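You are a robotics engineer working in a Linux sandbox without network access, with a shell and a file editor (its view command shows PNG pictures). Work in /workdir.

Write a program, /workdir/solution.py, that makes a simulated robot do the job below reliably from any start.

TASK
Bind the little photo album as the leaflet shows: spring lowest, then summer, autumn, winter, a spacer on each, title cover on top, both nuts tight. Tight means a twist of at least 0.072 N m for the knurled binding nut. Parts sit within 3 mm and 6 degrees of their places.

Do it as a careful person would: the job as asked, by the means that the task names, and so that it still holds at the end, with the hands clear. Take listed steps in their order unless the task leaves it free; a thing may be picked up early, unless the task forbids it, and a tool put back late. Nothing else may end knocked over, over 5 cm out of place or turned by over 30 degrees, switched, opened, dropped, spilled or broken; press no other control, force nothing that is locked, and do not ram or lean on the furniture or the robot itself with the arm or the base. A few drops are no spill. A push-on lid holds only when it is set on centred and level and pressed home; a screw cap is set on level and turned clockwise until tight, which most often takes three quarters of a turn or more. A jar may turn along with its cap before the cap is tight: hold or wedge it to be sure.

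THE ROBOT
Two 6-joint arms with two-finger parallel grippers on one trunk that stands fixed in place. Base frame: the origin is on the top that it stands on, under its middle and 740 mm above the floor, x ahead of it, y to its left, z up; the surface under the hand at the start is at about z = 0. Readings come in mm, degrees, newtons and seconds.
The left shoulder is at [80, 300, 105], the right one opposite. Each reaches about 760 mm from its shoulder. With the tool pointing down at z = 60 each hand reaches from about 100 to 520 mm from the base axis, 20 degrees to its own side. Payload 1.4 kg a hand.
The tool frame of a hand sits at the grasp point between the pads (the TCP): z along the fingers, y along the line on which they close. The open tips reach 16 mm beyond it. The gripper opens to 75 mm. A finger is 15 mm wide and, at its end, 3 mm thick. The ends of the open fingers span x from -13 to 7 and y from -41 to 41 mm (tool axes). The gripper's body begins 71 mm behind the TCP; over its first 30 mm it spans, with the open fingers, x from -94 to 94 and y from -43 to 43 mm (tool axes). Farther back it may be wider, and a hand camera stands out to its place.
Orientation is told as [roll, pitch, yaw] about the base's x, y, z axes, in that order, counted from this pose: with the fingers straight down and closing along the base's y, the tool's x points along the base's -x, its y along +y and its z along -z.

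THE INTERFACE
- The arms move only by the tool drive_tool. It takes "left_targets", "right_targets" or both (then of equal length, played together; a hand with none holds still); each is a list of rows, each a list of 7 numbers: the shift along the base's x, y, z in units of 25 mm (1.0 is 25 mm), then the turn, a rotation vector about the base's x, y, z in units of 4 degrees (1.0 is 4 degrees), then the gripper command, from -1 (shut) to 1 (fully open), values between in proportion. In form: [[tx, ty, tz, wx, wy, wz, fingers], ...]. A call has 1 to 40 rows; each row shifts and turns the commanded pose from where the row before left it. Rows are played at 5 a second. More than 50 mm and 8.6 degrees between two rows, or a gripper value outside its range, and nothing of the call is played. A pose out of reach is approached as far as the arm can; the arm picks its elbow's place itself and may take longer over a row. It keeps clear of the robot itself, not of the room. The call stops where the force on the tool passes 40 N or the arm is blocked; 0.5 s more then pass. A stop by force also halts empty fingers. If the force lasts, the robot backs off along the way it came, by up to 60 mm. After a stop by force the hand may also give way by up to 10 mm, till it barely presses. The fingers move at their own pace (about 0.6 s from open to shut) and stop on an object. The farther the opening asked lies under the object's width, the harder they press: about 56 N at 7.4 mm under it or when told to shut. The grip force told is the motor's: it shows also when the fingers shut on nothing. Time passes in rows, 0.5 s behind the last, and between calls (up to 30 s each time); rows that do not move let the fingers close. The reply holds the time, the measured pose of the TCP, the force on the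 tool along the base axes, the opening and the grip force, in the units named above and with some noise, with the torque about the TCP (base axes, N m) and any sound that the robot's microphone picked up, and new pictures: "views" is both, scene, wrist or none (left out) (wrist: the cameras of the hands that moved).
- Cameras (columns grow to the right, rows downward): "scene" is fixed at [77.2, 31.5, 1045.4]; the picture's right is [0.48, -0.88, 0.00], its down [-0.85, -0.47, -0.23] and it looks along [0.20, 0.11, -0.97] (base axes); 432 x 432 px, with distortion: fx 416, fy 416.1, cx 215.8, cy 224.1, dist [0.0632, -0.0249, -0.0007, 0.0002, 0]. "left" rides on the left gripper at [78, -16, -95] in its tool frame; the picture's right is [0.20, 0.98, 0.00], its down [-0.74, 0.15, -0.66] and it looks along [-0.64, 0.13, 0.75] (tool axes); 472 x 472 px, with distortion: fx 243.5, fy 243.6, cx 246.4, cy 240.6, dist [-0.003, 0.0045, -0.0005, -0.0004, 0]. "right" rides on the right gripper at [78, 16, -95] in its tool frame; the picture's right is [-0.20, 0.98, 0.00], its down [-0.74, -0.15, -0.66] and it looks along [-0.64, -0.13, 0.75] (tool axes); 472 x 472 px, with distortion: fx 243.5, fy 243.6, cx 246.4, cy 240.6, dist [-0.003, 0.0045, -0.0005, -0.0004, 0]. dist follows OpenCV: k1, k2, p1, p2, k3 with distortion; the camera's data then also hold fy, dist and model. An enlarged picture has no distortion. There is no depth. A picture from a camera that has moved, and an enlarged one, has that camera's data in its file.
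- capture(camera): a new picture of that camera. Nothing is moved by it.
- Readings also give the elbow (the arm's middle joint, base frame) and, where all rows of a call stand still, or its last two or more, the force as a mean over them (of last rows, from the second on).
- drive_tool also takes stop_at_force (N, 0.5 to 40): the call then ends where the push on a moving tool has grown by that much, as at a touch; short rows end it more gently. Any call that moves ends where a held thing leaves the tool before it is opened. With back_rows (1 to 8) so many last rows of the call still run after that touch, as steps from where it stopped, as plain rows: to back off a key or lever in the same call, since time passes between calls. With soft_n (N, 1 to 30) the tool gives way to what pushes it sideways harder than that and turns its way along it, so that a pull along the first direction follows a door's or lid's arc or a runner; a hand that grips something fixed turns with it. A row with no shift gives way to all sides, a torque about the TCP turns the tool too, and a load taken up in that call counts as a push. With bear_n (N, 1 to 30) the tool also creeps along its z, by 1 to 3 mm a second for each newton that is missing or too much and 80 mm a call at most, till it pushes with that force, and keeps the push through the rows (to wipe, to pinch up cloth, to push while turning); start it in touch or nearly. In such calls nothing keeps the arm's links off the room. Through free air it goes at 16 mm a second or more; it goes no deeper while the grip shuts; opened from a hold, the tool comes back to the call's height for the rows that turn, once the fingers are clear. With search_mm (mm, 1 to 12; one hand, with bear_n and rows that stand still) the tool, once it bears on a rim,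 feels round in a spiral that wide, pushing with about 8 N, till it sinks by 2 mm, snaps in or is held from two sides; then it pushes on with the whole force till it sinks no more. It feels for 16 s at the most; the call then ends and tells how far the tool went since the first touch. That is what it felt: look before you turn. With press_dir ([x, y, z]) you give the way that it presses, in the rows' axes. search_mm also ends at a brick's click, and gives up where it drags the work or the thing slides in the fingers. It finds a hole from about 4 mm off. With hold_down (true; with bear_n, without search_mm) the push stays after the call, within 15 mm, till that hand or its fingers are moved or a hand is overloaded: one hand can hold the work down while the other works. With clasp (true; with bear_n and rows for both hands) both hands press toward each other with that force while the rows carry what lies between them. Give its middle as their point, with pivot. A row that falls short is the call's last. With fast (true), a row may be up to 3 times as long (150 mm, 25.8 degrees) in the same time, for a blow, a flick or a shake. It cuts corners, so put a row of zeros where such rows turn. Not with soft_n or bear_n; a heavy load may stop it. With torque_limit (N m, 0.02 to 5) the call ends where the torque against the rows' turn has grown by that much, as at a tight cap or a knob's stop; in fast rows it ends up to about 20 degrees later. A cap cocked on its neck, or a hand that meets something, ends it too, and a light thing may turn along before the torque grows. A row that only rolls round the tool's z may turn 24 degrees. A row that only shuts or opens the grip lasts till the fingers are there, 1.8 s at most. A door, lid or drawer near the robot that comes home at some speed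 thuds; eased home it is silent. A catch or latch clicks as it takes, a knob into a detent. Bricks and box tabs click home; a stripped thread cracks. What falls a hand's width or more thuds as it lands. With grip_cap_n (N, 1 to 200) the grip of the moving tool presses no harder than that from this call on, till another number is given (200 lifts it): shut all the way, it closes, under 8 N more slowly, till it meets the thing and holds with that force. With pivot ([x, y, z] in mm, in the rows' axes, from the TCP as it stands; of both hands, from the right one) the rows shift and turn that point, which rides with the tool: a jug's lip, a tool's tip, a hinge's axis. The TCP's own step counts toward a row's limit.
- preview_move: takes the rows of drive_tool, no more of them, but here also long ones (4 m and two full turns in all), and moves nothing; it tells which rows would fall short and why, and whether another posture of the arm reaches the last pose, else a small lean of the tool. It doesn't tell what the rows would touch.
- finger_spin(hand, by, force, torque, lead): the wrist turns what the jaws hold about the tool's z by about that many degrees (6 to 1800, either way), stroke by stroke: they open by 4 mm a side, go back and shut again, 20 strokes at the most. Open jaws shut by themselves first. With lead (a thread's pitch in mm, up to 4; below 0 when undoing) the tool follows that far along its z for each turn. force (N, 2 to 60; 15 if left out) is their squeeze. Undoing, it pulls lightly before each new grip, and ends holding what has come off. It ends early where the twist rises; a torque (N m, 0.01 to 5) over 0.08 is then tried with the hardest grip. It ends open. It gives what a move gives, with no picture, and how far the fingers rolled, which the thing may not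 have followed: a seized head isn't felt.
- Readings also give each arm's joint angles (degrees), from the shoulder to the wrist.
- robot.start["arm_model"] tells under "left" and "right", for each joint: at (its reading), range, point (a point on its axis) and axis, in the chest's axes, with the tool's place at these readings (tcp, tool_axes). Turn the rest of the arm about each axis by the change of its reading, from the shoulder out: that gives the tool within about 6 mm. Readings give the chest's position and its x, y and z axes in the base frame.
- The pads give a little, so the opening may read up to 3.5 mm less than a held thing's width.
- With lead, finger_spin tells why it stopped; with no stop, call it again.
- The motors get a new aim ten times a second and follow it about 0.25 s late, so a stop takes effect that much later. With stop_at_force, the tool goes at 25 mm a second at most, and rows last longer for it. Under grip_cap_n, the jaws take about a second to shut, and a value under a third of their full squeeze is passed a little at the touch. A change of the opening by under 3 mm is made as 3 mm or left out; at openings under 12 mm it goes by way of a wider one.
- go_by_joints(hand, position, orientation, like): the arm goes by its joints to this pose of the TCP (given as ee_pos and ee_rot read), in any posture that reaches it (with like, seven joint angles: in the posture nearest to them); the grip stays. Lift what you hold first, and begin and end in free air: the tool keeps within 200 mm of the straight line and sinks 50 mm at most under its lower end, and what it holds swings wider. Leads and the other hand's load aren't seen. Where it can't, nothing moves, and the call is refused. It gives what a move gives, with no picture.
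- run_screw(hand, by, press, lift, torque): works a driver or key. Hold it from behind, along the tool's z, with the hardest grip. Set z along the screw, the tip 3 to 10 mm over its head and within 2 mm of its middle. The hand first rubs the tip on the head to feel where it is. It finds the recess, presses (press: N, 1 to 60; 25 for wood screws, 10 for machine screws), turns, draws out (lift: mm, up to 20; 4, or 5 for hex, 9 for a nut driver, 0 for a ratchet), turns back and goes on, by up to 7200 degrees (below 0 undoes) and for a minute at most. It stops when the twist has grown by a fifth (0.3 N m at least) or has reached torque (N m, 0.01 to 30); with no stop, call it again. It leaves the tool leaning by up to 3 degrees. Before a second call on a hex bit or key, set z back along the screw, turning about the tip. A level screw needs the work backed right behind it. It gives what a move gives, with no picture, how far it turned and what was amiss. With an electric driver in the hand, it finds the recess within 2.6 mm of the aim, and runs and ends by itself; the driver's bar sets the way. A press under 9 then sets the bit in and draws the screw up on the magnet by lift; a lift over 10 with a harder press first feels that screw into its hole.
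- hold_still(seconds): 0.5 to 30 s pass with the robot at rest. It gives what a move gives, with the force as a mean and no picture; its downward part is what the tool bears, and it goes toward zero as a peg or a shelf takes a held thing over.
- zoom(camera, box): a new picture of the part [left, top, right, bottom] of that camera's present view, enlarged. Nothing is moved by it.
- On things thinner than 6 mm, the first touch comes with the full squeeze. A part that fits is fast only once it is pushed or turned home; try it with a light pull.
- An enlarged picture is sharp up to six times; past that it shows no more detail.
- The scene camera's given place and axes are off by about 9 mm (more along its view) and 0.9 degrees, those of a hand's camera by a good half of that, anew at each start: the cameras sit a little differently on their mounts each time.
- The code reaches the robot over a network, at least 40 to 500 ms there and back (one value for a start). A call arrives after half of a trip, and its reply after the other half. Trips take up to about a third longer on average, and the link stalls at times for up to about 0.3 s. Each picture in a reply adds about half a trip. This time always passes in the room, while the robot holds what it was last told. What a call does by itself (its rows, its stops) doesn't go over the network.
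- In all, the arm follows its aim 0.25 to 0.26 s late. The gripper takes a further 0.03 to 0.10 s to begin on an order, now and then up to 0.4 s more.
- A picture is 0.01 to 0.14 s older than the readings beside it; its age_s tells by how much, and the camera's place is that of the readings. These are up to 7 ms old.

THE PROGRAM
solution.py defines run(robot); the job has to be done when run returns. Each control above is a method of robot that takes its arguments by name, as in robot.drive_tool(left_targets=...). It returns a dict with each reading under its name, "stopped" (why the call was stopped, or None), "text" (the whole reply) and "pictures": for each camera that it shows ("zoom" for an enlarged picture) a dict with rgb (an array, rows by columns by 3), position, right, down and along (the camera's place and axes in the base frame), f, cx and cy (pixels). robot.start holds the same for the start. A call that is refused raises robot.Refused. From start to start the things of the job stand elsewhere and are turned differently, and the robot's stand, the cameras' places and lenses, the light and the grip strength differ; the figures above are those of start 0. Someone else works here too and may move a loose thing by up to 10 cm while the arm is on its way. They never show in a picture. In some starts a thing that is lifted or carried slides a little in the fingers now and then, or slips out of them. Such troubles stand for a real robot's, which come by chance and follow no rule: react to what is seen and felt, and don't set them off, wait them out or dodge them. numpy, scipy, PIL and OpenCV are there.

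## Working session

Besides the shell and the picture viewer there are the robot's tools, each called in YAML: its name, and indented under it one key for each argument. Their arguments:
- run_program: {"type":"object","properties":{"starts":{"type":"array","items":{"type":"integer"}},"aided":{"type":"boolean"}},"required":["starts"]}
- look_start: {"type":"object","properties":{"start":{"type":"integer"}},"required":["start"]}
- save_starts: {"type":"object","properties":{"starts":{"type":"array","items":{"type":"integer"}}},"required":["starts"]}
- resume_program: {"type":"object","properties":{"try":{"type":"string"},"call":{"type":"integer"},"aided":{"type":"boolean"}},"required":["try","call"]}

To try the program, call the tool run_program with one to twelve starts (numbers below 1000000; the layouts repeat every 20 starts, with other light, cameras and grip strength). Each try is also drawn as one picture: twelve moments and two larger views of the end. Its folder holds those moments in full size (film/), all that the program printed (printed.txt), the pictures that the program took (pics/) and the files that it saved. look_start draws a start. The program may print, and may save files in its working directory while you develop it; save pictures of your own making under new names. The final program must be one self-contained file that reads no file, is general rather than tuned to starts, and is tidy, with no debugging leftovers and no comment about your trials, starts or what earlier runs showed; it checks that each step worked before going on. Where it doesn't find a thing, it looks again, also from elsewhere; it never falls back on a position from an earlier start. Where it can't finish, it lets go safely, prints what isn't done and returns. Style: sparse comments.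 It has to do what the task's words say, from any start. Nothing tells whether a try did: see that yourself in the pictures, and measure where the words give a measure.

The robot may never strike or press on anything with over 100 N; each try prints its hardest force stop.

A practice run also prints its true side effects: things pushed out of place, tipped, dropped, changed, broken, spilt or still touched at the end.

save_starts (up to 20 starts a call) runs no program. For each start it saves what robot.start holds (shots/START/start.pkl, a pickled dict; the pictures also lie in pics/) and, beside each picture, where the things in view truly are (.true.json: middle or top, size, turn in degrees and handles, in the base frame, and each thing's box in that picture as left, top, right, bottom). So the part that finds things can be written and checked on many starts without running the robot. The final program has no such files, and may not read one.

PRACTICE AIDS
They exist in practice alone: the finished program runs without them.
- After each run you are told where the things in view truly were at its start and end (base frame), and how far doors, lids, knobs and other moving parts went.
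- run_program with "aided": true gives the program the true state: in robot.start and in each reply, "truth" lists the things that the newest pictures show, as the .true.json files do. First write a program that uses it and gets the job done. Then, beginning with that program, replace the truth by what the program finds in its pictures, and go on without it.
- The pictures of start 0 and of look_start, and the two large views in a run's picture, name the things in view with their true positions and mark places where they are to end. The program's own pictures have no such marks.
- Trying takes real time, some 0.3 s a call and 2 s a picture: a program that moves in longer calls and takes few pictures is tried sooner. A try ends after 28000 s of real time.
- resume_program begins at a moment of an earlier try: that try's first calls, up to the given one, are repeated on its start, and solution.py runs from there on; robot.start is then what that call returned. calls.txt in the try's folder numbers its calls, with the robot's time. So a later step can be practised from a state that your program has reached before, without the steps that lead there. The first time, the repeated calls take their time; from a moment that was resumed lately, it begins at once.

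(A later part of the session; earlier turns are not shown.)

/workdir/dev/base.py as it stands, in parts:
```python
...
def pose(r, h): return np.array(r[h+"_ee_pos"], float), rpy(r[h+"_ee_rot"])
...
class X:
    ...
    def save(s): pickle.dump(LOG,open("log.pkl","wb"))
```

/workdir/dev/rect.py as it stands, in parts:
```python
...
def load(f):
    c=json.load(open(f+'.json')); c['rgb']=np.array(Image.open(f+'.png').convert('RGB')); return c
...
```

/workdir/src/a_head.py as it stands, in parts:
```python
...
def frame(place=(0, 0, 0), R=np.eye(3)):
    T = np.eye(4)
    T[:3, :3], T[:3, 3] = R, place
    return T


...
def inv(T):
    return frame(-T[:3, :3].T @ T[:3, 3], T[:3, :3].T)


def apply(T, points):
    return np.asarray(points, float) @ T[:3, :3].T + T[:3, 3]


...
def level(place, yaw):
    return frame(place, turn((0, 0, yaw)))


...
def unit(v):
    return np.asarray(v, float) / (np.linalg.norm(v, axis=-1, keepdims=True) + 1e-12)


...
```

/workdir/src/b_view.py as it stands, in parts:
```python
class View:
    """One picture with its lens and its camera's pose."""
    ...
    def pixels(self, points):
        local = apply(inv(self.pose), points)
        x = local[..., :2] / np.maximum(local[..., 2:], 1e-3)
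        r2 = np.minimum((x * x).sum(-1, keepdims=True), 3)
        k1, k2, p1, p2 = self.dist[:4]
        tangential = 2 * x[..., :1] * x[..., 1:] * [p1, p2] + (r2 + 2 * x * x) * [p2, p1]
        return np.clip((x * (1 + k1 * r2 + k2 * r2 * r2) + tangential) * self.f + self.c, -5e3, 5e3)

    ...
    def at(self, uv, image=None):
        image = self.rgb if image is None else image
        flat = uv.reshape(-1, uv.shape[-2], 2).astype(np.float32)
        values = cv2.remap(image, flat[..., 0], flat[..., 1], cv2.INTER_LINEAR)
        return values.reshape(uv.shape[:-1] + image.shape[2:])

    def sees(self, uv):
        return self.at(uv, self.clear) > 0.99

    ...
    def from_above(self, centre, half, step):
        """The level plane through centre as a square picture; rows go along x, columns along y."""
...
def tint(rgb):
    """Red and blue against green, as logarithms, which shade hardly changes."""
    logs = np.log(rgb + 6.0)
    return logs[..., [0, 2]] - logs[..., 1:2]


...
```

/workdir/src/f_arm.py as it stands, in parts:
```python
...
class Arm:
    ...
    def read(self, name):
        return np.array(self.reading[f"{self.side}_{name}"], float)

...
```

```bash
cd /workdir/src; cat c_jig.py f_arm.py t_stage1.py
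```

```text
BORDER, BLOCK, GRID = range(3)


def jig_outline():
    o, top = Outline(), MAT_Z + 2.55
    for x, inward in ((-76, 1), (156, -1)):
        o.line(BORDER, (x, -175, MAT_Z), (x, 49, MAT_Z), (inward, 0, 0), 4)
    for y, inward in ((-184, 1), (58, -1)):
        o.line(BORDER, (-67, y, MAT_Z), (147, y, MAT_Z), (0, inward, 0), 4)
    for s in (1, -1):
        o.line(BLOCK, (-14, s * 83.3 - 63, top), (14, s * 83.3 - 63, top), (0, s, 0), 2)
        for y, end in itertools.product((-8, -118), (1, -1)):
            o.line(BLOCK, (s * 36.3, y, top), (s * 36.3, y + end * 8.5, top), (s, 0, 0), 2)
            o.line(BLOCK, (s * 30.5, y + end * 9.9, top), (s * 35, y + end * 9.9, top), (0, end, 0), 1.5)
    for x in range(-70, 151, 10):
        o.line(GRID, (x, -178, MAT_Z), (x, 52, MAT_Z), (1, 0, 0), 10)
    for y in range(-178, 53, 10):
        o.line(GRID, (-70, y, MAT_Z), (150, y, MAT_Z), (0, 1, 0), 10)
    return o


JIG = jig_outline()


def fit_jig(view, guess, reaches):
    """The jig's pose from the mat's border, the wooden blocks and at last the grid, or None."""
    pose, grid = guess, JIG.kind == GRID
    for reach in reaches:
        uv, normal, across, along = JIG.project(view, pose)
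        t, rgb, free = profiles(view, uv, normal, reach, np.where(grid, along, 1))
        light, blue = rgb[..., 0] + rgb[..., 1], is_blue(rgb)
        fall = ahead(light, -1) - ahead(light, 1)
        edge = fall / (ahead(light, -3) + 10) * (ahead(is_wood(rgb), -2) & ahead(blue, 3.5))
        ridge = (light - (ahead(light, 2) + ahead(light, -2)) / 2) / (light + 10)
        on_mat = ahead(blue, 2.5) & ahead(blue, -2.5) & (across > 0.65)[:, None] & (reach <= 2)
        score = np.where(grid[:, None], 6 * ridge * on_mat, edge) * (ahead(free, -3) & ahead(free, 3))
        offset, best = peaks(t, score, np.where(grid[:, None], ridge, fall))
        ok = best > 0.15
        if ok.sum() < 30:
            return None
        marks = uv + offset[:, None] * normal
        pose, error = adjust(view, pose, JIG.points[ok], marks[ok], normal[ok], max(reach / 2.5, 0.6),
                             guess, np.array([1, 1, 1, 0.2, 0.2, 0.2]) * max(reaches) / 3, ~grid[ok])
    good = np.abs(error) < 0.6
    lines = [(good & grid[ok] & (JIG.out[ok, k] != 0)).sum() for k in (0, 1)]
    edges = [(good & ~grid[ok] & (JIG.out[ok, k] != 0)).sum() for k in (0, 1)]
    view.info = (lines, edges, round(good.mean(), 2), round(float(np.median(np.abs(error))), 2))  #D
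    view.marks = marks[ok][good]  #D
    return pose if min(lines) >= 25 and min(edges) >= 10 and good.mean() > 0.7 else None


def find_jig(view):
    points, rgb, seen = view.from_above(np.r_[view.pose[:2, 3], MAT_Z], 480, 5)
    blue = (2.0 * is_blue(rgb) - 1) * seen
    patches = [(blue, 1, 42, 80, -175, 50), (blue, 1, -70, -42, -175, 50), (blue, -1.5, -24, 24, -130, 5),
               (blue, 0.4, -40, 40, 25, 52), (blue, 0.4, -40, 40, -178, -150), (blue, -0.6, -100, -82, -175, 50),
               (blue, -0.4, -70, 150, 64, 80), (blue, -0.4, -70, 150, -206, -190),
               (blue, -0.4, 162, 180, -175, 50)]
    for score, guess in best_matches(points, patches, np.arange(-36, 37, 6), 2):
        pose = fit_jig(view, up(guess, -MAT_Z), (30, 20, 12, 8, 5, 3, 2, 1.5)) if score > 3 else None
        print("jig match", round(float(score), 2), guess[:3, 3], yaw_of(guess), getattr(view, "info", None))  #D
        if pose is not None:
            return pose
    return None


# The tool frame here lies between the very ends of the fingers.
TIP = np.array([-3.0, 0.0, 16.0])
TIP_CORNER = np.array([3.0, 1.0, 0.0])
FINGER = np.array([[5, -1, 1], [-5, -1, 1], [5, 4, 1], [-5, 4, 1], [32, -1, -70], [-32, -1, -70],
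                   [32, 36, -70], [-32, 36, -70]], float)
CALIBRATION_SLACK = np.array([7, 7, 7, 0.7, 0.7, 0.7, 1, 1, 1, 3, 3, 3, 10, 10, 6, 0.7, 0.7, 3])


class Arm:
    """An arm's joints, calibration and moves. Poses are true ones, in the table's frame."""

    def __init__(self, robot, side):
        self.robot, self.side, self.reading = robot, side, robot.start
        model = robot.start["arm_model"][side]
        used = np.linalg.norm(model["axis"], axis=1) > 0.5
        chest = frame(robot.start["chest position"], np.array(robot.start["chest axes"], float).T)
        self.q0, self.limits = np.array(model["at"])[used], np.array(model["range"])[used]
        self.pivots = apply(chest, np.array(model["point"])[used])
        self.axes = unit(np.array(model["axis"])[used] @ chest[:3, :3].T)
        self.tcp0 = chest @ frame(model["tcp"], Rotation.from_matrix(np.array(model["tool_axes"]).T).as_matrix())
        self.used, self.base = used, self.pivots[0] * [1, 1, 0]
        first = View(robot.start["pictures"][side])
        self.lens, self.size = np.r_[first.f, first.c], first.rgb.shape[0]
        self.mount = inv(self.tcp()) @ first.pose
        self.tips = inv(self.mount) @ frame(TIP)
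        self.errors, self.sightings, self.grip = np.zeros(18), [], 1.0

    def read(self, name):
        return np.array(self.reading[f"{self.side}_{name}"], float)

    def tcp(self):
        R = Rotation.from_euler("xyz", self.read("ee_rot"), degrees=True).as_matrix()
        return frame(self.read("ee_pos"), R @ hand(0))

    def chain(self, q):
        R, t, pivots, axes = np.eye(3), np.zeros(3), [], []
        for pivot, axis, angle in zip(self.pivots, self.axes, q - self.q0):
            pivots.append(R @ pivot + t)
            axes.append(R @ axis)
            Q = turn(axis * angle)
            R, t = R @ Q, t + R @ (pivot - Q @ pivot)
        return frame(t, R) @ self.tcp0, np.array(pivots), np.array(axes)

    def joints_for(self, tcp, q):
        for _ in range(25):
            at, pivots, axes = self.chain(q)
            error = np.r_[tcp[:3, 3] - at[:3, 3], 200 * np.radians(turn_of(tcp @ inv(at)))]
            if np.linalg.norm(error) < 0.02:
                return q
            J = np.r_[np.cross(axes, at[:3, 3] - pivots).T, 200 * axes.T]
            step = np.degrees(np.linalg.solve(J.T @ J + 25 * np.eye(6), J.T @ error))
            q = q + step * min(1, 25 / np.abs(step).max())
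        return None

    def joints(self, tcp=None):
        rough = self.read("joint angles")[self.used]
        q = self.joints_for(self.tcp() if tcp is None else tcp, rough)
        return rough if q is None else q

    def footing(self, errors):
        return frame(self.base) @ shift(errors[12:]) @ frame(-self.base)

    def camera_at(self, q, errors):
        return self.footing(errors) @ self.chain(q + errors[6:12])[0] @ shift(errors[:6]) @ self.mount

    def tool(self, q=None):
        return self.camera_at(self.joints() if q is None else q, self.errors) @ self.tips

    def azimuth(self, point):
        return np.degrees(np.arctan2(point[1] - self.base[1], point[0] - self.base[0]))

    def solve(self, tool, near=None):
        """Joint readings that put the tool there and their margin to the limits."""
        e = self.errors
        tcp = inv(self.footing(e)) @ tool @ inv(shift(e[:6]) @ self.mount @ self.tips)
        if near is None:
            sign, azimuth = np.sign(self.axes[0, 2]), self.azimuth(tool[:3, 3])
            near = np.array([sign * azimuth, 25, 85, 60, 90, -sign * wrap(yaw_of(tool) - azimuth)])
        q = self.joints_for(tcp, near + e[6:12])
        if q is None:
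            return None, -99.0
        q = q - e[6:12]
        return q, min((q - self.limits[:, 0]).min(), (self.limits[:, 1] - q).min())

    def bulk(self, q):
        """Spheres (x, y, z, radius) round the camera, the gripper's body and the wrist."""
        tool = self.tool(q)
        body = apply(tool, [[-72, 0, -107], [-20, 62, -95], [-20, -62, -95], inv(self.tips)[:3, 3]])
        wrist = self.chain(q + self.errors[6:12])[1][3:5]
        return np.c_[np.r_[body, wrist], [25, 22, 22, 24, 42, 42]]

    def calibrate(self):
        """Fits mount, joint and base errors to all true camera poses that were measured."""
        def misfit(errors):
            gaps = [six_of(inv(self.camera_at(q, errors)) @ true) for q, true in self.sightings]
            return np.r_[(np.array(gaps) / [0.8, 0.8, 0.8, 0.15, 0.15, 0.15]).ravel(), errors / CALIBRATION_SLACK]
        self.errors = least_squares(misfit, self.errors, loss="soft_l1", f_scale=2, x_scale=CALIBRATION_SLACK,
                                    max_nfev=15).x

    def look(self, point=None, zoom=2.0):
        """A picture of the hand's camera; with a point, enlarged round it."""
        if point is None:
            view = View(self.robot.capture(camera=self.side)["pictures"][self.side])
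        else:
            local = apply(inv(self.tool() @ inv(self.tips)), point)
            half = int(self.size / zoom / 2)
            u, v = np.clip(local[:2] / max(local[2], 1) * self.lens[:2] + self.lens[2:], half, self.size - half)
            box = [int(u) - half, int(v) - half, int(u) + half, int(v) + half]
            view = View(self.robot.zoom(camera=self.side, box=box)["pictures"]["zoom"])
            view.zoom = view.f[0] / self.lens[0]
        view.q = self.joints(view.pose @ inv(self.mount))
        view.pose = self.camera_at(view.q, self.errors)
        view.tool = view.pose @ self.tips
        half_gap = self.read("grip_width") / 2
        for side in (1, -1):
            view.hide(apply(view.tool, (FINGER + [0, half_gap, 0]) * [1, side, 1]))
        view.hide(apply(view.tool, list(itertools.product((35, -90), (-80, 80), (-66, -85)))))
        view.side, view.n, view.width = self.side, len(LOG), 2 * half_gap  #D
        LOG.append(view)  #D
        return view

    def measure_tips(self, views):
        """Places the fingertips in the camera's frame from pictures with the fingers open."""
        view = views[-1]
        light = cv2.GaussianBlur(np.max([v.rgb.mean(2) for v in views], 0), (0, 0), 0.7)
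        half_gap = self.read("grip_width") / 2
        corners = np.array([TIP_CORNER + [0, half_gap, 0]] * 2) * [[1, -1, 1], [1, 1, 1]]
        expected, marks = view.pixels(apply(view.pose @ self.tips, corners)), []
        for u, v in expected.astype(int):
            reach = int(40 * view.zoom)
            top, left = max(v - reach, 0), max(u - reach, 0)
            patch = cv2.resize(light[top:v + reach, left:u + reach], None, fx=4, fy=4, interpolation=cv2.INTER_CUBIC)
            dark, bright = np.percentile(patch[-8:], 8), np.percentile(patch, 60)
            count, labels, stats, _ = cv2.connectedComponentsWithStats(np.uint8(patch < dark + 0.3 * (bright - dark)))
            fingers = [k for k in range(1, count) if stats[k, 1] + stats[k, 3] == len(patch) and stats[k, 1] > 0]
            if not fingers or bright < 1.5 * dark:
                return False
            rows, columns = np.nonzero(labels == max(fingers, key=lambda k: stats[k, 3]))
            end = rows <= rows.min() + 3 * view.zoom
            marks.append([left + (columns[end].mean() + 0.5) / 4 - 0.5, top + rows.min() / 4 - 0.5])
        fit = least_squares(lambda d: (view.pixels(apply(view.pose @ self.tips, corners + d)) - marks).ravel(),
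                            np.zeros(3))
        print("tips", self.side, fit.x, fit.fun, np.array(marks).ravel())  #D
        if np.abs(fit.fun).max() > 1.8 * view.zoom or np.linalg.norm(fit.x) > 25:
            return False
        self.tips = self.tips @ frame(fit.x)
        return True

    def drive(self, steps, **options):
        rows = [[*(np.asarray(s[:3]) / 25).tolist(), *(np.asarray(s[3:]) / 4).tolist(), self.grip] for s in steps]
        for k in range(0, len(rows), 40):
            self.reading = self.robot.drive_tool(**{f"{self.side}_targets": rows[k:k + 40]}, **options)
            if self.reading["stopped"]:
                print("stopped", self.reading["stopped"])  #D
                return False
        return True

    def fingers(self, width, force=None):
        self.grip = float(np.clip(2 * width / OPEN - 1, -1, 1))
        self.drive([np.zeros(6)] * 3, **({} if force is None else {"grip_cap_n": force}))
        return float(self.read("grip_width"))

    def route(self, goal):
        """Joint readings along a straight way, or along a swing of the joints where there is none."""
        q = self.joints()
        start = self.tool(q)
        span, twist = goal[:3, 3] - start[:3, 3], turn_of(goal @ inv(start))
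        short = np.linalg.norm(span) < 60 and np.linalg.norm(twist) < 20
        end, margin = self.solve(goal, q if short else None)
        if margin < 0:
            raise Failed(f"the {self.side} arm cannot reach {np.round(goal[:3, 3])}")
        n = 2 + int(np.linalg.norm(span) / 25 + np.linalg.norm(twist) / 8)
        way = [q]
        for s in np.arange(1, n + 1) / n:
            step, margin = self.solve(frame(start[:3, 3] + s * span, turn(s * twist) @ start[:3, :3]), way[-1])
            if margin < 0:
                break
            way.append(step)
        return np.array(way if np.abs(way[-1] - end).max() < 1 and len(way) > n else [q, end])

    def move(self, goal, pace=28.0, **options):
        """One eased move of at most pace mm a row; it ends a few millimetres off, as the joints stick."""
        way = self.route(goal)
        knots = np.linspace(0, 1, len(way))
        for n in itertools.count(1):
            ease = (1 - np.cos(np.linspace(0, np.pi, n + 1))) / 2
            tcps = [self.chain(q)[0] for q in np.array([np.interp(ease, knots, j) for j in way.T]).T]
            steps = np.array([np.r_[b[:3, 3] - a[:3, 3], turn_of(b @ inv(a))] for a, b in zip(tcps, tcps[1:])])
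            if (np.linalg.norm(steps.reshape(n, 2, 3), axis=2) <= [pace, min(8, 0.3 * pace + 2)]).all():
                return self.drive(steps, **options)


class Binder:
    def __init__(self, robot):
        self.robot = robot
        self.arms = [Arm(robot, "left"), Arm(robot, "right")]
        self.jig = None

    def clearance(self, arm, q):
        jig = level((300, 60, 0), 0) if self.jig is None else self.jig
        balls = arm.bulk(q)
        x, y, z = apply(inv(jig), balls[:, :3]).T
        r, side = balls[:, 3], np.abs(y + 63)
        leaflet = np.maximum((205 + 0.55 * z - x) * 0.87, side - 215)
        return (np.minimum(np.minimum(z - 15, leaflet), (700 - x - side) * 0.7) - r).min()

    def vantages(self, arm, point, distance, swings=(0, 45, -45, 90, -90), leans=(-10, 5, 20, 35, 50)):
        found = []
        for swing, lean in itertools.product(swings, leans):
            R = hand(arm.azimuth(point) + swing, lean)
            camera = frame(R=R) @ inv(arm.tips)
            ray = camera[:3, :3] @ unit([0, -0.42, 1])
            tool = frame(point - distance * ray - camera[:3, 3], R)
            if tool[2, 3] < 65 or np.linalg.norm(tool[:2, 3] - arm.base[:2]) < 150:
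                continue
            q, margin = arm.solve(tool)
            if margin > 4 and self.clearance(arm, q) > 15:
                found.append((np.degrees(np.arccos(-ray[2])) + 0.08 * abs(swing), tool))
        return [tool for _, tool in sorted(found, key=lambda f: f[0])]

    def park(self, arm):
        for azimuth in (60, 45, 30, 15, 0):
            azimuth *= np.sign(arm.base[1])
            pose = frame(arm.base + turn((0, 0, azimuth)) @ [220, 0, 150], hand(azimuth, 10))
            q, margin = arm.solve(pose)
            if margin > 2 and self.clearance(arm, q) > 30:
                break
        arm.move(pose)

    def sight(self, arm, view, search=False):
        seen = find_jig(view) if search else fit_jig(view, self.jig, (14, 8, 5, 3, 2, 1.5))
        print("sight", view.n, arm.side, getattr(view, "info", None), None if seen is None or self.jig is None else six_of(inv(self.jig) @ seen))
        if seen is None:
            return None
        if self.jig is None:
            self.jig = level(seen[:3, 3] * [1, 1, 0], yaw_of(seen))
        arm.sightings.append((view.q, self.jig @ inv(seen) @ view.pose))
        return seen

    def calibrate(self, arm):
        side = np.sign(arm.base[1])
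        spots = [np.array([320, side * y, 0]) for y in (80, 250, -80)]
        if self.jig is not None:
            spots = [apply(self.jig, (20, y, 0)) for y in (-63, -63 + side * 70, -63 + side * 140)] + spots
        for spot in spots:
            poses = self.vantages(arm, spot, 330)
            if poses:
                arm.move(poses[0])
                if self.sight(arm, arm.look(), True) is not None:
                    break
        else:
            raise Failed("no jig")
        arm.calibrate()
        close = []
        for swing, distance, x in ((0, 230, 50), (50, 260, -10), (90, 210, 20), (-50, 260, 60), (-90, 210, 0), (0, 300, 10)):
            for y in (-63, -63 + side * 70, -63 + side * 140):
                poses = self.vantages(arm, apply(self.jig, (x, y, 0)), distance, (swing,))
                if poses:
                    arm.move(poses[0])
                    if self.sight(arm, arm.look()) is not None:
                        arm.calibrate()
                    close.append(arm.look(arm.tool()[:3, 3], 2))
                    break
        print(arm.side, arm.errors)
        arm.measure_tips(close)


def run(robot):
    b = Binder(robot)
    b.park(b.arms[1])
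    for arm in b.arms:
        b.calibrate(arm)
        side = np.sign(arm.base[1])
        for x, y in ((-50, 280), (100, 280)):
            poses = b.vantages(arm, apply(b.jig, (x, -63 + side * y, 0)), 320)
            if poses:
                arm.move(poses[0]); arm.look().tag = "survey"
            else: print("no vantage")
        b.park(arm)
    for v in LOG:
        v.rgb = v.rgb.astype(np.uint8); v.clear = v.clear.astype(np.uint8)
    pickle.dump(dict(views=[v.__dict__ for v in LOG], jig=b.jig), open("log.pkl", "wb"))
```

View /workdir/start0/pics/000_scene.png

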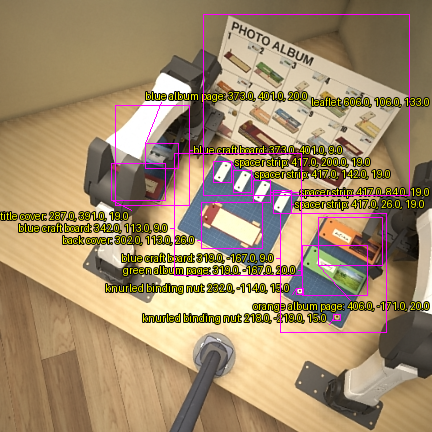

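```bash
cd /workdir; python3 - <<'E'
import json
d=json.load(open('shots/0/pics/000_scene.true.json')) if __import__('os').path.exists('shots/0/pics/000_scene.true.json') else None
import glob; print(glob.glob('shots/0/*')+glob.glob('shots/0/pics/*'))
print(json.dumps(d)[:3500])
E
ls runs; ls runs/006_start0; cat mont.py
```

```text
['shots/0/start.pkl', 'shots/0/pics', 'shots/0/pics/000_scene.png', 'shots/0/pics/000_left.json', 'shots/0/pics/000_left.png', 'shots/0/pics/000_scene.json', 'shots/0/pics/000_scene.true.json', 'shots/0/pics/000_right.true.json', 'shots/0/pics/000_right.png', 'shots/0/pics/000_left.true.json', 'shots/0/pics/000_right.json']
{"time_s": 0.0, "things": [{"name": "green album page", "centre": [319.0, -167.0, 20.0], "size": [150.0, 56.0, 5.0], "yaw": -92.0, "tilt": 0, "foot_top_z": [17.0, 22.0], "box": [302, 245, 367, 295]}, {"name": "spacer strip", "centre": [417.0, 200.0, 19.0], "size": [24.0, 56.0, 3.0], "yaw": -90.0, "tilt": 0, "foot_top_z": [17.0, 20.0], "box": [213, 161, 231, 182]}, {"name": "yellow album page", "centre": [459.0, 411.0, 20.0], "size": [150.0, 56.0, 5.0], "yaw": -83.0, "tilt": 0, "foot_top_z": [17.0, 22.0]}, {"name": "spacer strip", "centre": [417.0, 142.0, 19.0], "size": [24.0, 56.0, 3.0], "yaw": -90.0, "tilt": 0, "foot_top_z": [17.0, 20.0], "box": [233, 170, 251, 192]}, {"name": "orange album page", "centre": [406.0, -171.0, 20.0], "size": [150.0, 56.0, 5.0], "yaw": -92.0, "tilt": 0, "foot_top_z": [17.0, 22.0], "box": [318, 217, 382, 265]}, {"name": "spacer strip", "centre": [417.0, 84.0, 19.0], "size": [24.0, 56.0, 3.0], "yaw": -90.0, "tilt": 0, "foot_top_z": [17.0, 20.0], "box": [253, 180, 270, 202]}, {"name": "blue album page", "centre": [373.0, 401.0, 20.0], "size": [150.0, 56.0, 5.0], "yaw": -83.0, "tilt": 0, "foot_top_z":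 [17.0, 22.0], "box": [145, 143, 178, 168]}, {"name": "spacer strip", "centre": [417.0, 26.0, 19.0], "size": [24.0, 56.0, 3.0], "yaw": -90.0, "tilt": 0, "foot_top_z": [17.0, 20.0], "box": [273, 190, 291, 213]}, {"name": "title cover", "centre": [287.0, 391.0, 19.0], "size": [150.0, 56.0, 3.0], "yaw": -83.0, "tilt": 0, "foot_top_z": [17.0, 20.0], "box": [111, 163, 165, 200]}, {"name": "knurled binding nut", "centre": [232.0, -114.0, 15.0], "size": [14.0, 14.0, 12.0], "yaw": 55.0, "tilt": 0, "foot_top_z": [9.0, 21.0], "box": [296, 288, 303, 294]}, {"name": "knurled binding nut", "centre": [218.0, -219.0, 15.0], "size": [14.0, 14.0, 12.0], "yaw": 35.0, "tilt": 0, "foot_top_z": [9.0, 21.0], "box": [333, 314, 340, 320]}, {"name": "blue craft board", "centre": [319.0, -167.0, 9.0], "size": [170.0, 244.0, 17.0], "yaw": -92.0, "tilt": 0, "foot_top_z": [0.0, 17.0], "box": [280, 213, 386, 332]}, {"name": "blue craft board", "centre": [373.0, 401.0, 9.0], "size": [170.0, 244.0, 17.0], "yaw": -83.0, "tilt": 0, "foot_top_z": [0.0, 17.0], "box": [115, 105, 189, 205]}, {"name": "blue craft board", "centre": [342.0, 113.0, 9.0], "size": [250.0, 240.0, 17.0], "yaw": -90.0, "tilt": 0, "foot_top_z": [0.0, 17.0], "box": [174, 153, 301, 275]}, {"name": "back cover", "centre": [302.0, 113.0, 26.0], "size": [150.0, 56.0, 33.0], "yaw": -90.0, "tilt": 0, "foot_top_z": [9.0, 42.0], "box": [201, 202, 262, 248]}, {"name": "leaflet", "centre": [606.0, 106.0, 133.0], "size": [420.0, 193.0, 265.0], "yaw": -90.0, "tilt": 0, "foot_top_z": [0.0, 265.0], "box": [203, 14, 409, 195]}]}
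002_start4
003_start4
004_start5
005_start5
005_start7
006_start0
006_start2
006_start4
006_start5
calls.txt
film
film.png
log.pkl
pics
printed.txt
solution.py
import sys
from PIL import Image, ImageDraw
def mont(files,out,cols=3,size=None):
    ims=[Image.open(f).convert('RGB') for f in files]
    if size: ims=[i.resize((size,int(size*i.height/i.width)),Image.LANCZOS) for i in ims]
    w=max(i.width for i in ims);h=max(i.height for i in ims)
    rows=(len(ims)+cols-1)//cols
    W=Image.new('RGB',(w*cols,h*rows))
    for k,i in enumerate(ims):
        d=ImageDraw.Draw(i); d.text((3,3),files[k].split('/')[-1],fill=(255,0,255))
        W.paste(i,((k%cols)*w,(k//cols)*h))
    W.save(out)
if __name__=='__main__':
    mont(sys.argv[4:],sys.argv[1],int(sys.argv[2]),int(sys.argv[3]) or None)
```

```bash
cd /workdir; cat > dev/sh.py <<'E'
import sys,pickle,numpy as np,cv2
from PIL import Image, ImageDraw
def sheet(ims,labels,cols,size,out):
    rows=(len(ims)+cols-1)//cols
    W=Image.new('RGB',(size*cols,size*rows))
    for k,(a,l) in enumerate(zip(ims,labels)):
        i=Image.fromarray(np.uint8(np.clip(a,0,255)))
        s=size/max(i.size); i=i.resize((int(i.width*s),int(i.height*s)),Image.LANCZOS)
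        ImageDraw.Draw(i).text((3,3),str(l),fill=(255,0,255))
        W.paste(i,((k%cols)*size,(k//cols)*size))
    W.save(out)
if __name__=='__main__':
    L=pickle.load(open(sys.argv[1],'rb'))['views']
    idx=eval(sys.argv[2],dict(L=L,range=range,len=len,enumerate=enumerate))
    sheet([L[i]['rgb'] for i in idx],[f"{i} {L[i].get('side')} {L[i].get('tag','')}" for i in idx],int(sys.argv[3]),int(sys.argv[4]),'m1.png')
E
python3 dev/sh.py runs/006_start0/log.pkl "[i for i,v in enumerate(L) if v['zoom']==1]" 5 310
```

```text
(no output)
```

View /workdir/m1.png

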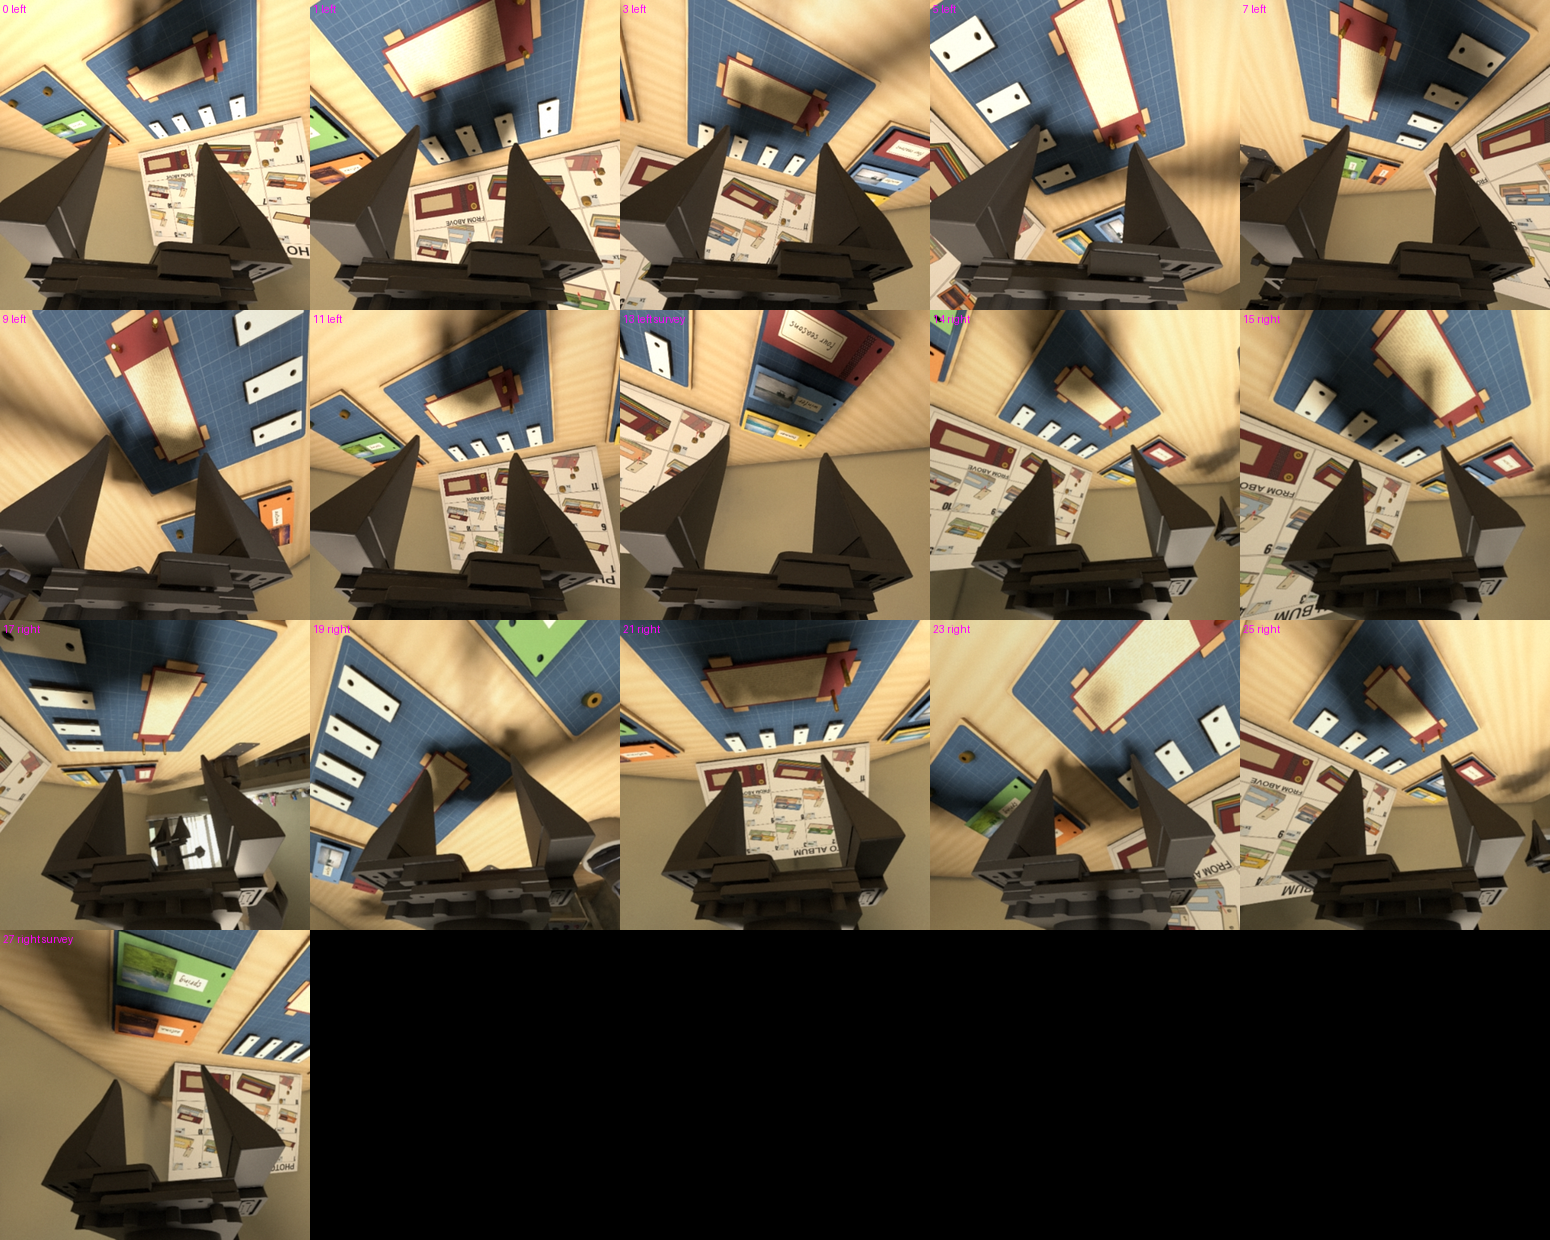

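```bash
cd /workdir; cat > dev/lib.py <<'E'
import sys,os,pickle,json,glob,numpy as np,cv2
sys.path.insert(0,'/workdir/dev')
from sh import sheet
SRC=sorted(f for f in glob.glob('/workdir/src/[a-g]_*.py'))
for f in SRC: exec(compile(open(f).read(),f,'exec'),globals())
def load(path):
    d=pickle.load(open(path,'rb')); out=[]
    for k in d['views']:
        v=View.__new__(View); v.__dict__.update(k); v.rgb=v.rgb.astype(np.float32); v.clear=v.clear.astype(np.float32); out.append(v)
    return out,d
NAMES={'green album page':'spring','yellow album page':'summer','orange album page':'autumn','blue album page':'winter','title cover':'title','spacer strip':'spacer','knurled binding nut':'nut'}
def truth(start,jig):
    things=json.load(open(f'/workdir/shots/{start%20}/pics/000_scene.true.json'))['things']
    c=[t for t in things if t['name']=='back cover'][0]['centre']
    W=jig@inv(level((c[0],c[1]+63,0),0)); out=[]
    for t in things:
        n=NAMES.get(t['name'])
        if n is None: continue
        if n=='nut': out.append((n,W@level(t['centre'],t['yaw']),t)); continue
        T=level((*t['centre'][:2],20),t['yaw']+90)
        if n=='spacer': T=level((*t['centre'][:2],20),t['yaw']+90)
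        else: T=T@frame((0,63,0))
        out.append((n,W@T,t))
    return out
E
cat > dev/col.py <<'E'
from lib import *
for s in (0,2,4,5):
    V,d=load(f'runs/006_start{s}/log.pkl'); jig=d['jig']
    for side in ('left','right'):
        acc={}
        for v in V:
            if v.side!=side or v.zoom!=1: continue
            items=[(n,apply(T,[[x,y,0] for x in np.linspace(-9,9,5) for y in np.linspace(-6,6,4)])) for n,T,t in truth(s,jig) if n!='nut']
            items+=[('mat',apply(jig,[[x,y,9] for x in np.linspace(50,80,5) for y in np.linspace(-150,30,8)])),('cover',apply(jig,[[x,y,12] for x in np.linspace(-9,9,5) for y in np.linspace(-6,6,4)])),('cream',apply(jig,[[x,y,12] for x in np.linspace(-15,15,5) for y in np.linspace(-120,-30,8)])),('table',apply(jig,[[x,y,0] for x in np.linspace(-120,-95,5) for y in np.linspace(-150,30,8)]))]
            for n,p in items:
                uv=v.pixels(p); ok=v.sees(uv)&(unit(v.pose[:3,3]-p)[:,2]>0.45)
                if ok.all(): acc.setdefault(n,[]).append(np.median(v.at(uv),0))
        print(s,side)
        for n,a in sorted(acc.items()):
            a=np.array(a); o=np.argsort(a.sum(1)); print('   ',n.ljust(7),len(a),'dark',a[o[0]].astype(int),tint(a[o[0]]),'bright',a[o[-1]].astype(int),tint(a[o[-1]]))
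E
python3 dev/col.py
```

```text
0 left
    cover   7 dark [53 20 13] [ 0.82 -0.27] bright [162  73  67] [ 0.75 -0.09]
    cream   7 dark [105  85  54] [ 0.2  -0.42] bright [254 254 215] [ 0.   -0.16]
    mat     6 dark [44 54 62] [-0.18  0.13] bright [103 127 149] [-0.19  0.16]
    spacer  24 dark [110  94  68] [ 0.15 -0.29] bright [254 254 254] [ 0. -0.]
    spring  3 dark [164 203 115] [-0.21 -0.55] bright [191 236 135] [-0.2  -0.53]
    summer  1 dark [232 184  64] [ 0.22 -1.  ] bright [232 184  64] [ 0.22 -1.  ]
    title   1 dark [89 38 33] [ 0.75 -0.12] bright [89 38 33] [ 0.75 -0.12]
    winter  1 dark [51 62 67] [-0.17  0.07] bright [51 62 67] [-0.17  0.07]
0 right
    autumn  1 dark [239 152  78] [ 0.44 -0.63] bright [239 152  78] [ 0.44 -0.63]
    cover   5 dark [110  49  43] [ 0.74 -0.11] bright [177  83  75] [ 0.71 -0.1 ]
    cream   5 dark [95 78 48] [ 0.18 -0.45] bright [242 237 191] [ 0.02 -0.21]
    mat     5 dark [23 29 31] [-0.19  0.07] bright [ 90 111 127] [-0.2   0.13]
    spacer  25 dark [101  88  62] [ 0.13 -0.31] bright [250 251 228] [-0.  -0.1]
    spring  2 dark [158 198 111] [-0.22 -0.55] bright [163 205 116] [-0.23 -0.55]
2 left
    autumn  1 dark [254 163  80] [ 0.43 -0.68] bright [254 163  80] [ 0.43 -0.68]
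    cover   8 dark [48 18 12] [ 0.81 -0.26] bright [171  84  80] [ 0.68 -0.04]
    cream   5 dark [235 212 158] [ 0.1  -0.28] bright [254 251 195] [ 0.01 -0.24]
    mat     3 dark [ 71  94 118] [-0.26  0.22] bright [ 77 101 124] [-0.25  0.19]
    spacer  21 dark [44 44 40] [ 0.02 -0.07] bright [254 254 246] [-0.   -0.03]
    spring  1 dark [163 216 127] [-0.27 -0.51] bright [163 216 127] [-0.27 -0.51]
    summer  4 dark [113  90  28] [ 0.22 -1.03] bright [215 181  67] [ 0.16 -0.93]
    table   2 dark [231 200 148] [ 0.14 -0.29] bright [236 203 148] [ 0.15 -0.3 ]
    title   3 dark [64 27 24] [ 0.76 -0.07] bright [129  60  58] [ 0.71 -0.04]
    winter  4 dark [38 49 53] [-0.22  0.07] bright [123 157 190] [-0.24  0.18]
2 right
    autumn  5 dark [200 118  57] [ 0.5  -0.68] bright [218 130  64] [ 0.5  -0.66]
    cover   7 dark [33 10  7] [ 0.88 -0.21] bright [146  70  67] [ 0.68 -0.05]
    cream   7 dark [81 68 44] [ 0.17 -0.39] bright [224 205 158] [ 0.09 -0.25]
    mat     5 dark [24 32 38] [-0.23  0.16] bright [ 64  87 110] [-0.28  0.23]
    spacer  23 dark [77 68 49] [ 0.11 -0.29] bright [242 233 203] [ 0.04 -0.13]
    spring  5 dark [115 156  91] [-0.3  -0.51] bright [127 169 101] [-0.27 -0.49]
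4 left
    autumn  2 dark [219 154  90] [ 0.34 -0.51] bright [251 162  88] [ 0.42 -0.58]
    cover   7 dark [46 17 11] [ 0.79 -0.3 ] bright [188  90  84] [ 0.71 -0.06]
    cream   7 dark [123 105  71] [ 0.15 -0.36] bright [248 243 209] [ 0.02 -0.15]
    mat     6 dark [41 52 62] [-0.2   0.16] bright [ 85 108 134] [-0.23  0.2 ]
    spacer  23 dark [91 79 57] [ 0.13 -0.29] bright [254 254 244] [-0.   -0.04]
    spring  3 dark [146 187 110] [-0.24 -0.51] bright [163 209 123] [-0.24 -0.51]
    summer  2 dark [88 68 18] [ 0.24 -1.11] bright [231 196  79] [ 0.16 -0.86]
    title   1 dark [94 40 38] [ 0.77 -0.04] bright [94 40 38] [ 0.77 -0.04]
    winter  3 dark [ 73  92 112] [-0.21  0.19] bright [144 175 208] [-0.19  0.16]
4 right
    autumn  3 dark [251 171  98] [ 0.37 -0.53] bright [240 199 141] [ 0.18 -0.33]
    cover   4 dark [185  89  85] [ 0.69 -0.04] bright [254 254 244] [-0.   -0.04]
    cream   4 dark [116  99  68] [ 0.15 -0.35] bright [254 254 242] [ 0.   -0.05]
    mat     1 dark [ 84 108 136] [-0.24  0.22] bright [ 84 108 136] [-0.24  0.22]
    spacer  16 dark [ 91 107 121] [-0.15  0.11] bright [254 254 254] [-0. -0.]
    spring  5 dark [ 95 127  71] [-0.27 -0.55] bright [177 227 139] [-0.24 -0.47]
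5 left
    autumn  2 dark [152 127  90] [ 0.17 -0.33] bright [238 148  74] [ 0.46 -0.65]
    cover   10 dark [46 17 14] [ 0.79 -0.18] bright [169  84  82] [ 0.66 -0.02]
    cream   5 dark [118 101  70] [ 0.14 -0.34] bright [253 246 194] [ 0.03 -0.23]
    mat     5 dark [21 29 31] [-0.24  0.07] bright [ 80 109 139] [-0.28  0.23]
    spacer  26 dark [51 63 76] [-0.19  0.18] bright [254 254 244] [-0.   -0.04]
    spring  2 dark [138 180 112] [-0.26 -0.45] bright [155 207 125] [-0.28 -0.48]
    summer  3 dark [43 55 44] [-0.22 -0.19] bright [217 186  71] [ 0.15 -0.92]
    table   2 dark [243 214 159] [ 0.12 -0.29] bright [243 215 162] [ 0.12 -0.28]
    title   3 dark [74 33 31] [ 0.71 -0.05] bright [121  58  57] [ 0.69 -0.01]
    winter  4 dark [46 60 68] [-0.22  0.12] bright [123 161 198] [-0.26  0.2 ]
5 right
    autumn  3 dark [231 130  60] [ 0.55 -0.71] bright [246 140  67] [ 0.55 -0.69]
    cover   7 dark [41 12  8] [ 0.93 -0.26] bright [255 241 185] [ 0.05 -0.26]
    cream   7 dark [88 68 41] [ 0.24 -0.46] bright [249 215 160] [ 0.14 -0.29]
    mat     4 dark [42 51 59] [-0.16  0.13] bright [ 83 103 122] [-0.19  0.16]
    spacer  24 dark [99 81 59] [ 0.18 -0.29] bright [255 242 207] [ 0.05 -0.15]
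    spring  4 dark [136 170  96] [-0.21 -0.54] bright [148 184 105] [-0.21 -0.53]
```

```bash
cd /workdir; cat > dev/top.py <<'E'
from lib import *
ims=[];lab=[]
for s in (0,2,4,5):
    V,d=load(f'runs/006_start{s}/log.pkl'); jig=d['jig']
    for v in V:
        if getattr(v,'tag','')!='survey': continue
        sg=1 if v.side=='left' else -1
        p,rgb,seen=v.from_above(apply(jig,(30,-63+sg*280,20)),170,0.8)
        ims.append((rgb*(0.4+0.6*seen[...,None]))[::-1,::-1]); lab.append(f'{s} {v.n} {v.side}')
sheet(ims,lab,4,400,'m1.png')
E
python3 dev/top.py
```

```text
(no output)
```

View /workdir/m1.png

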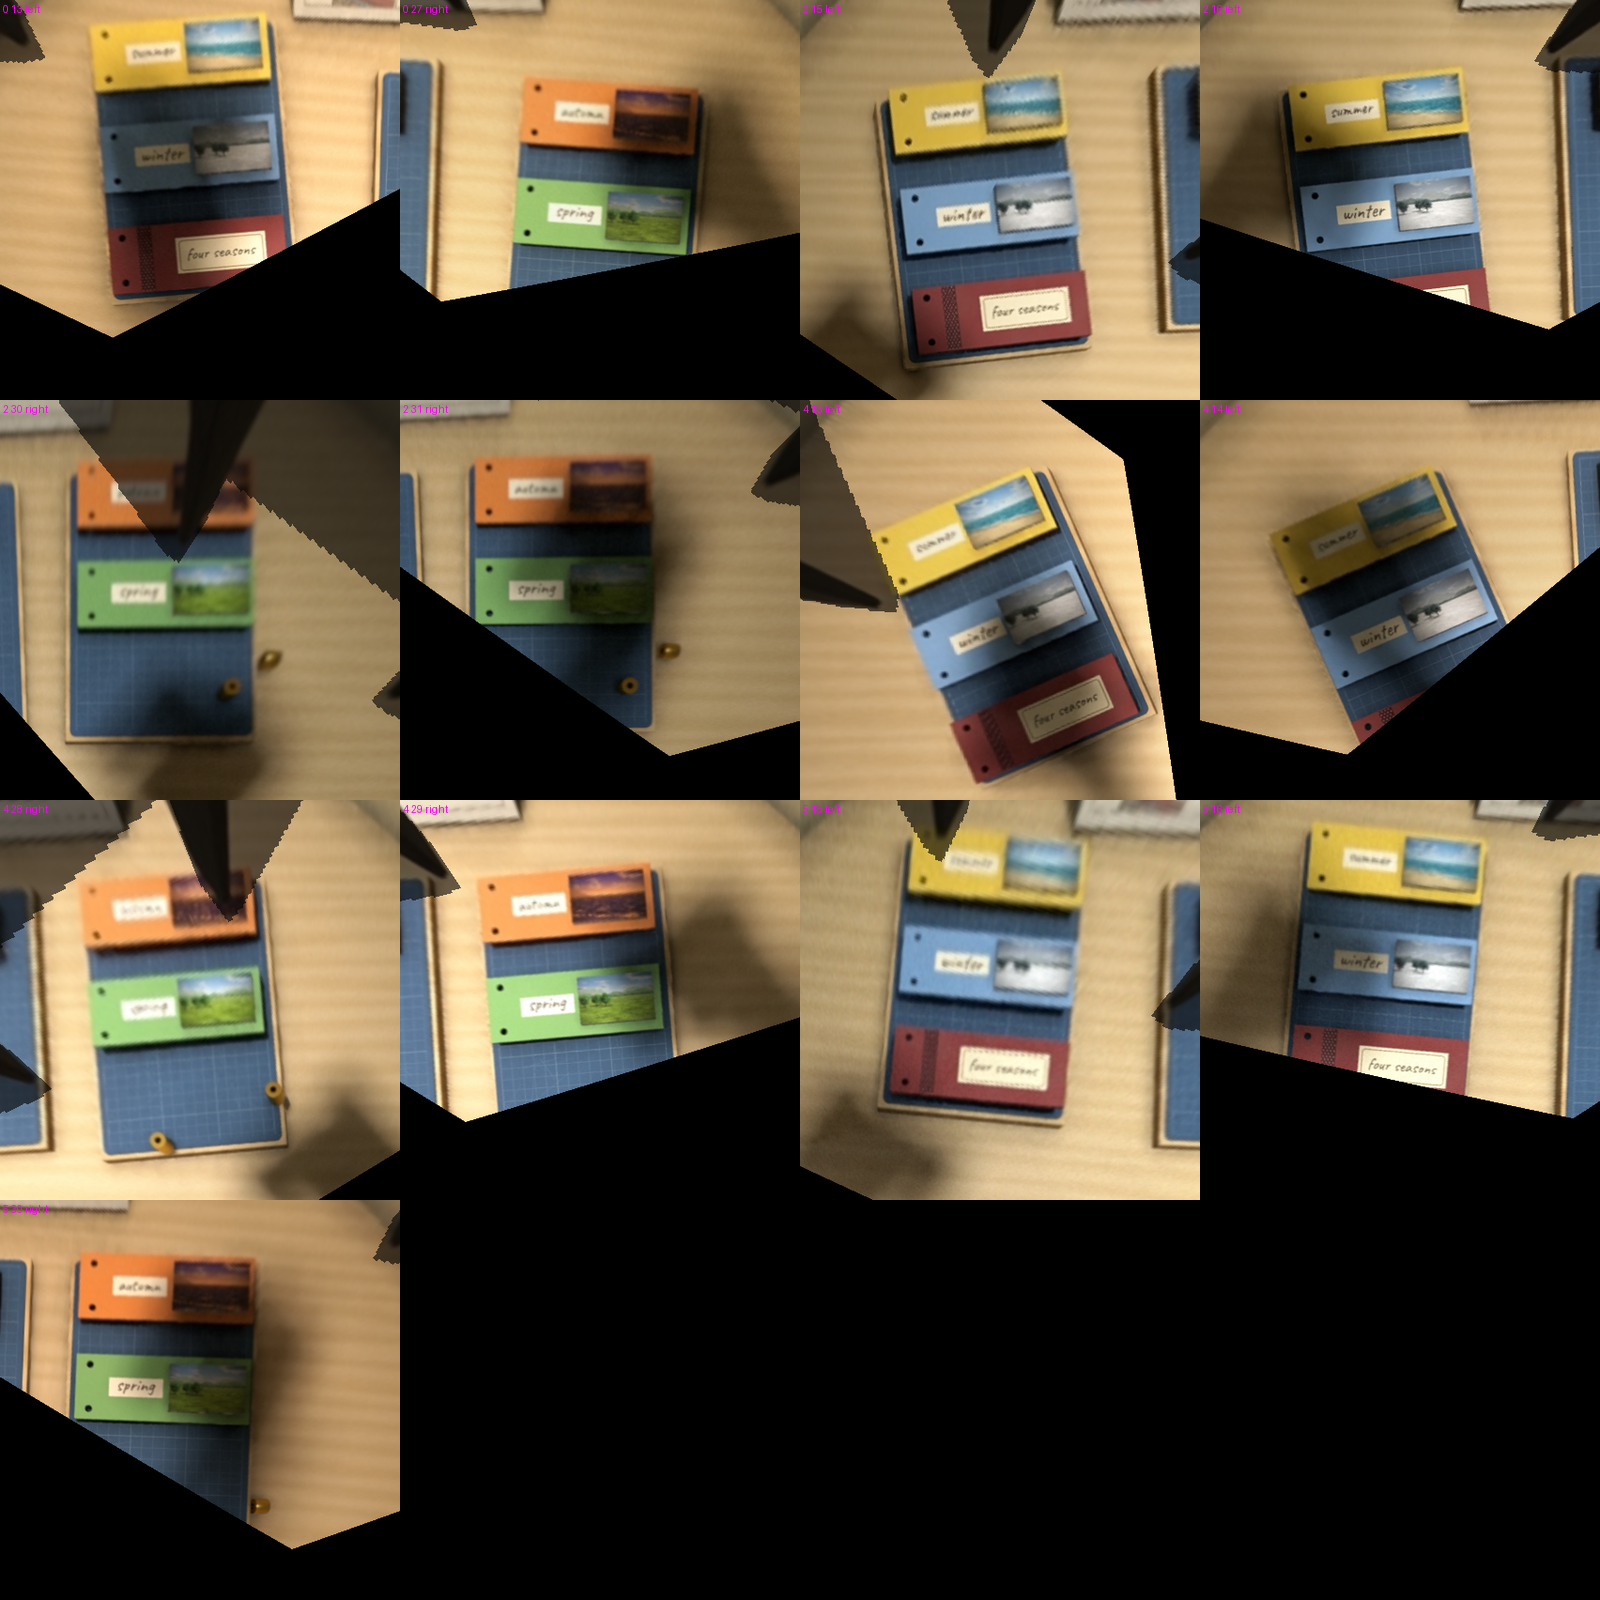

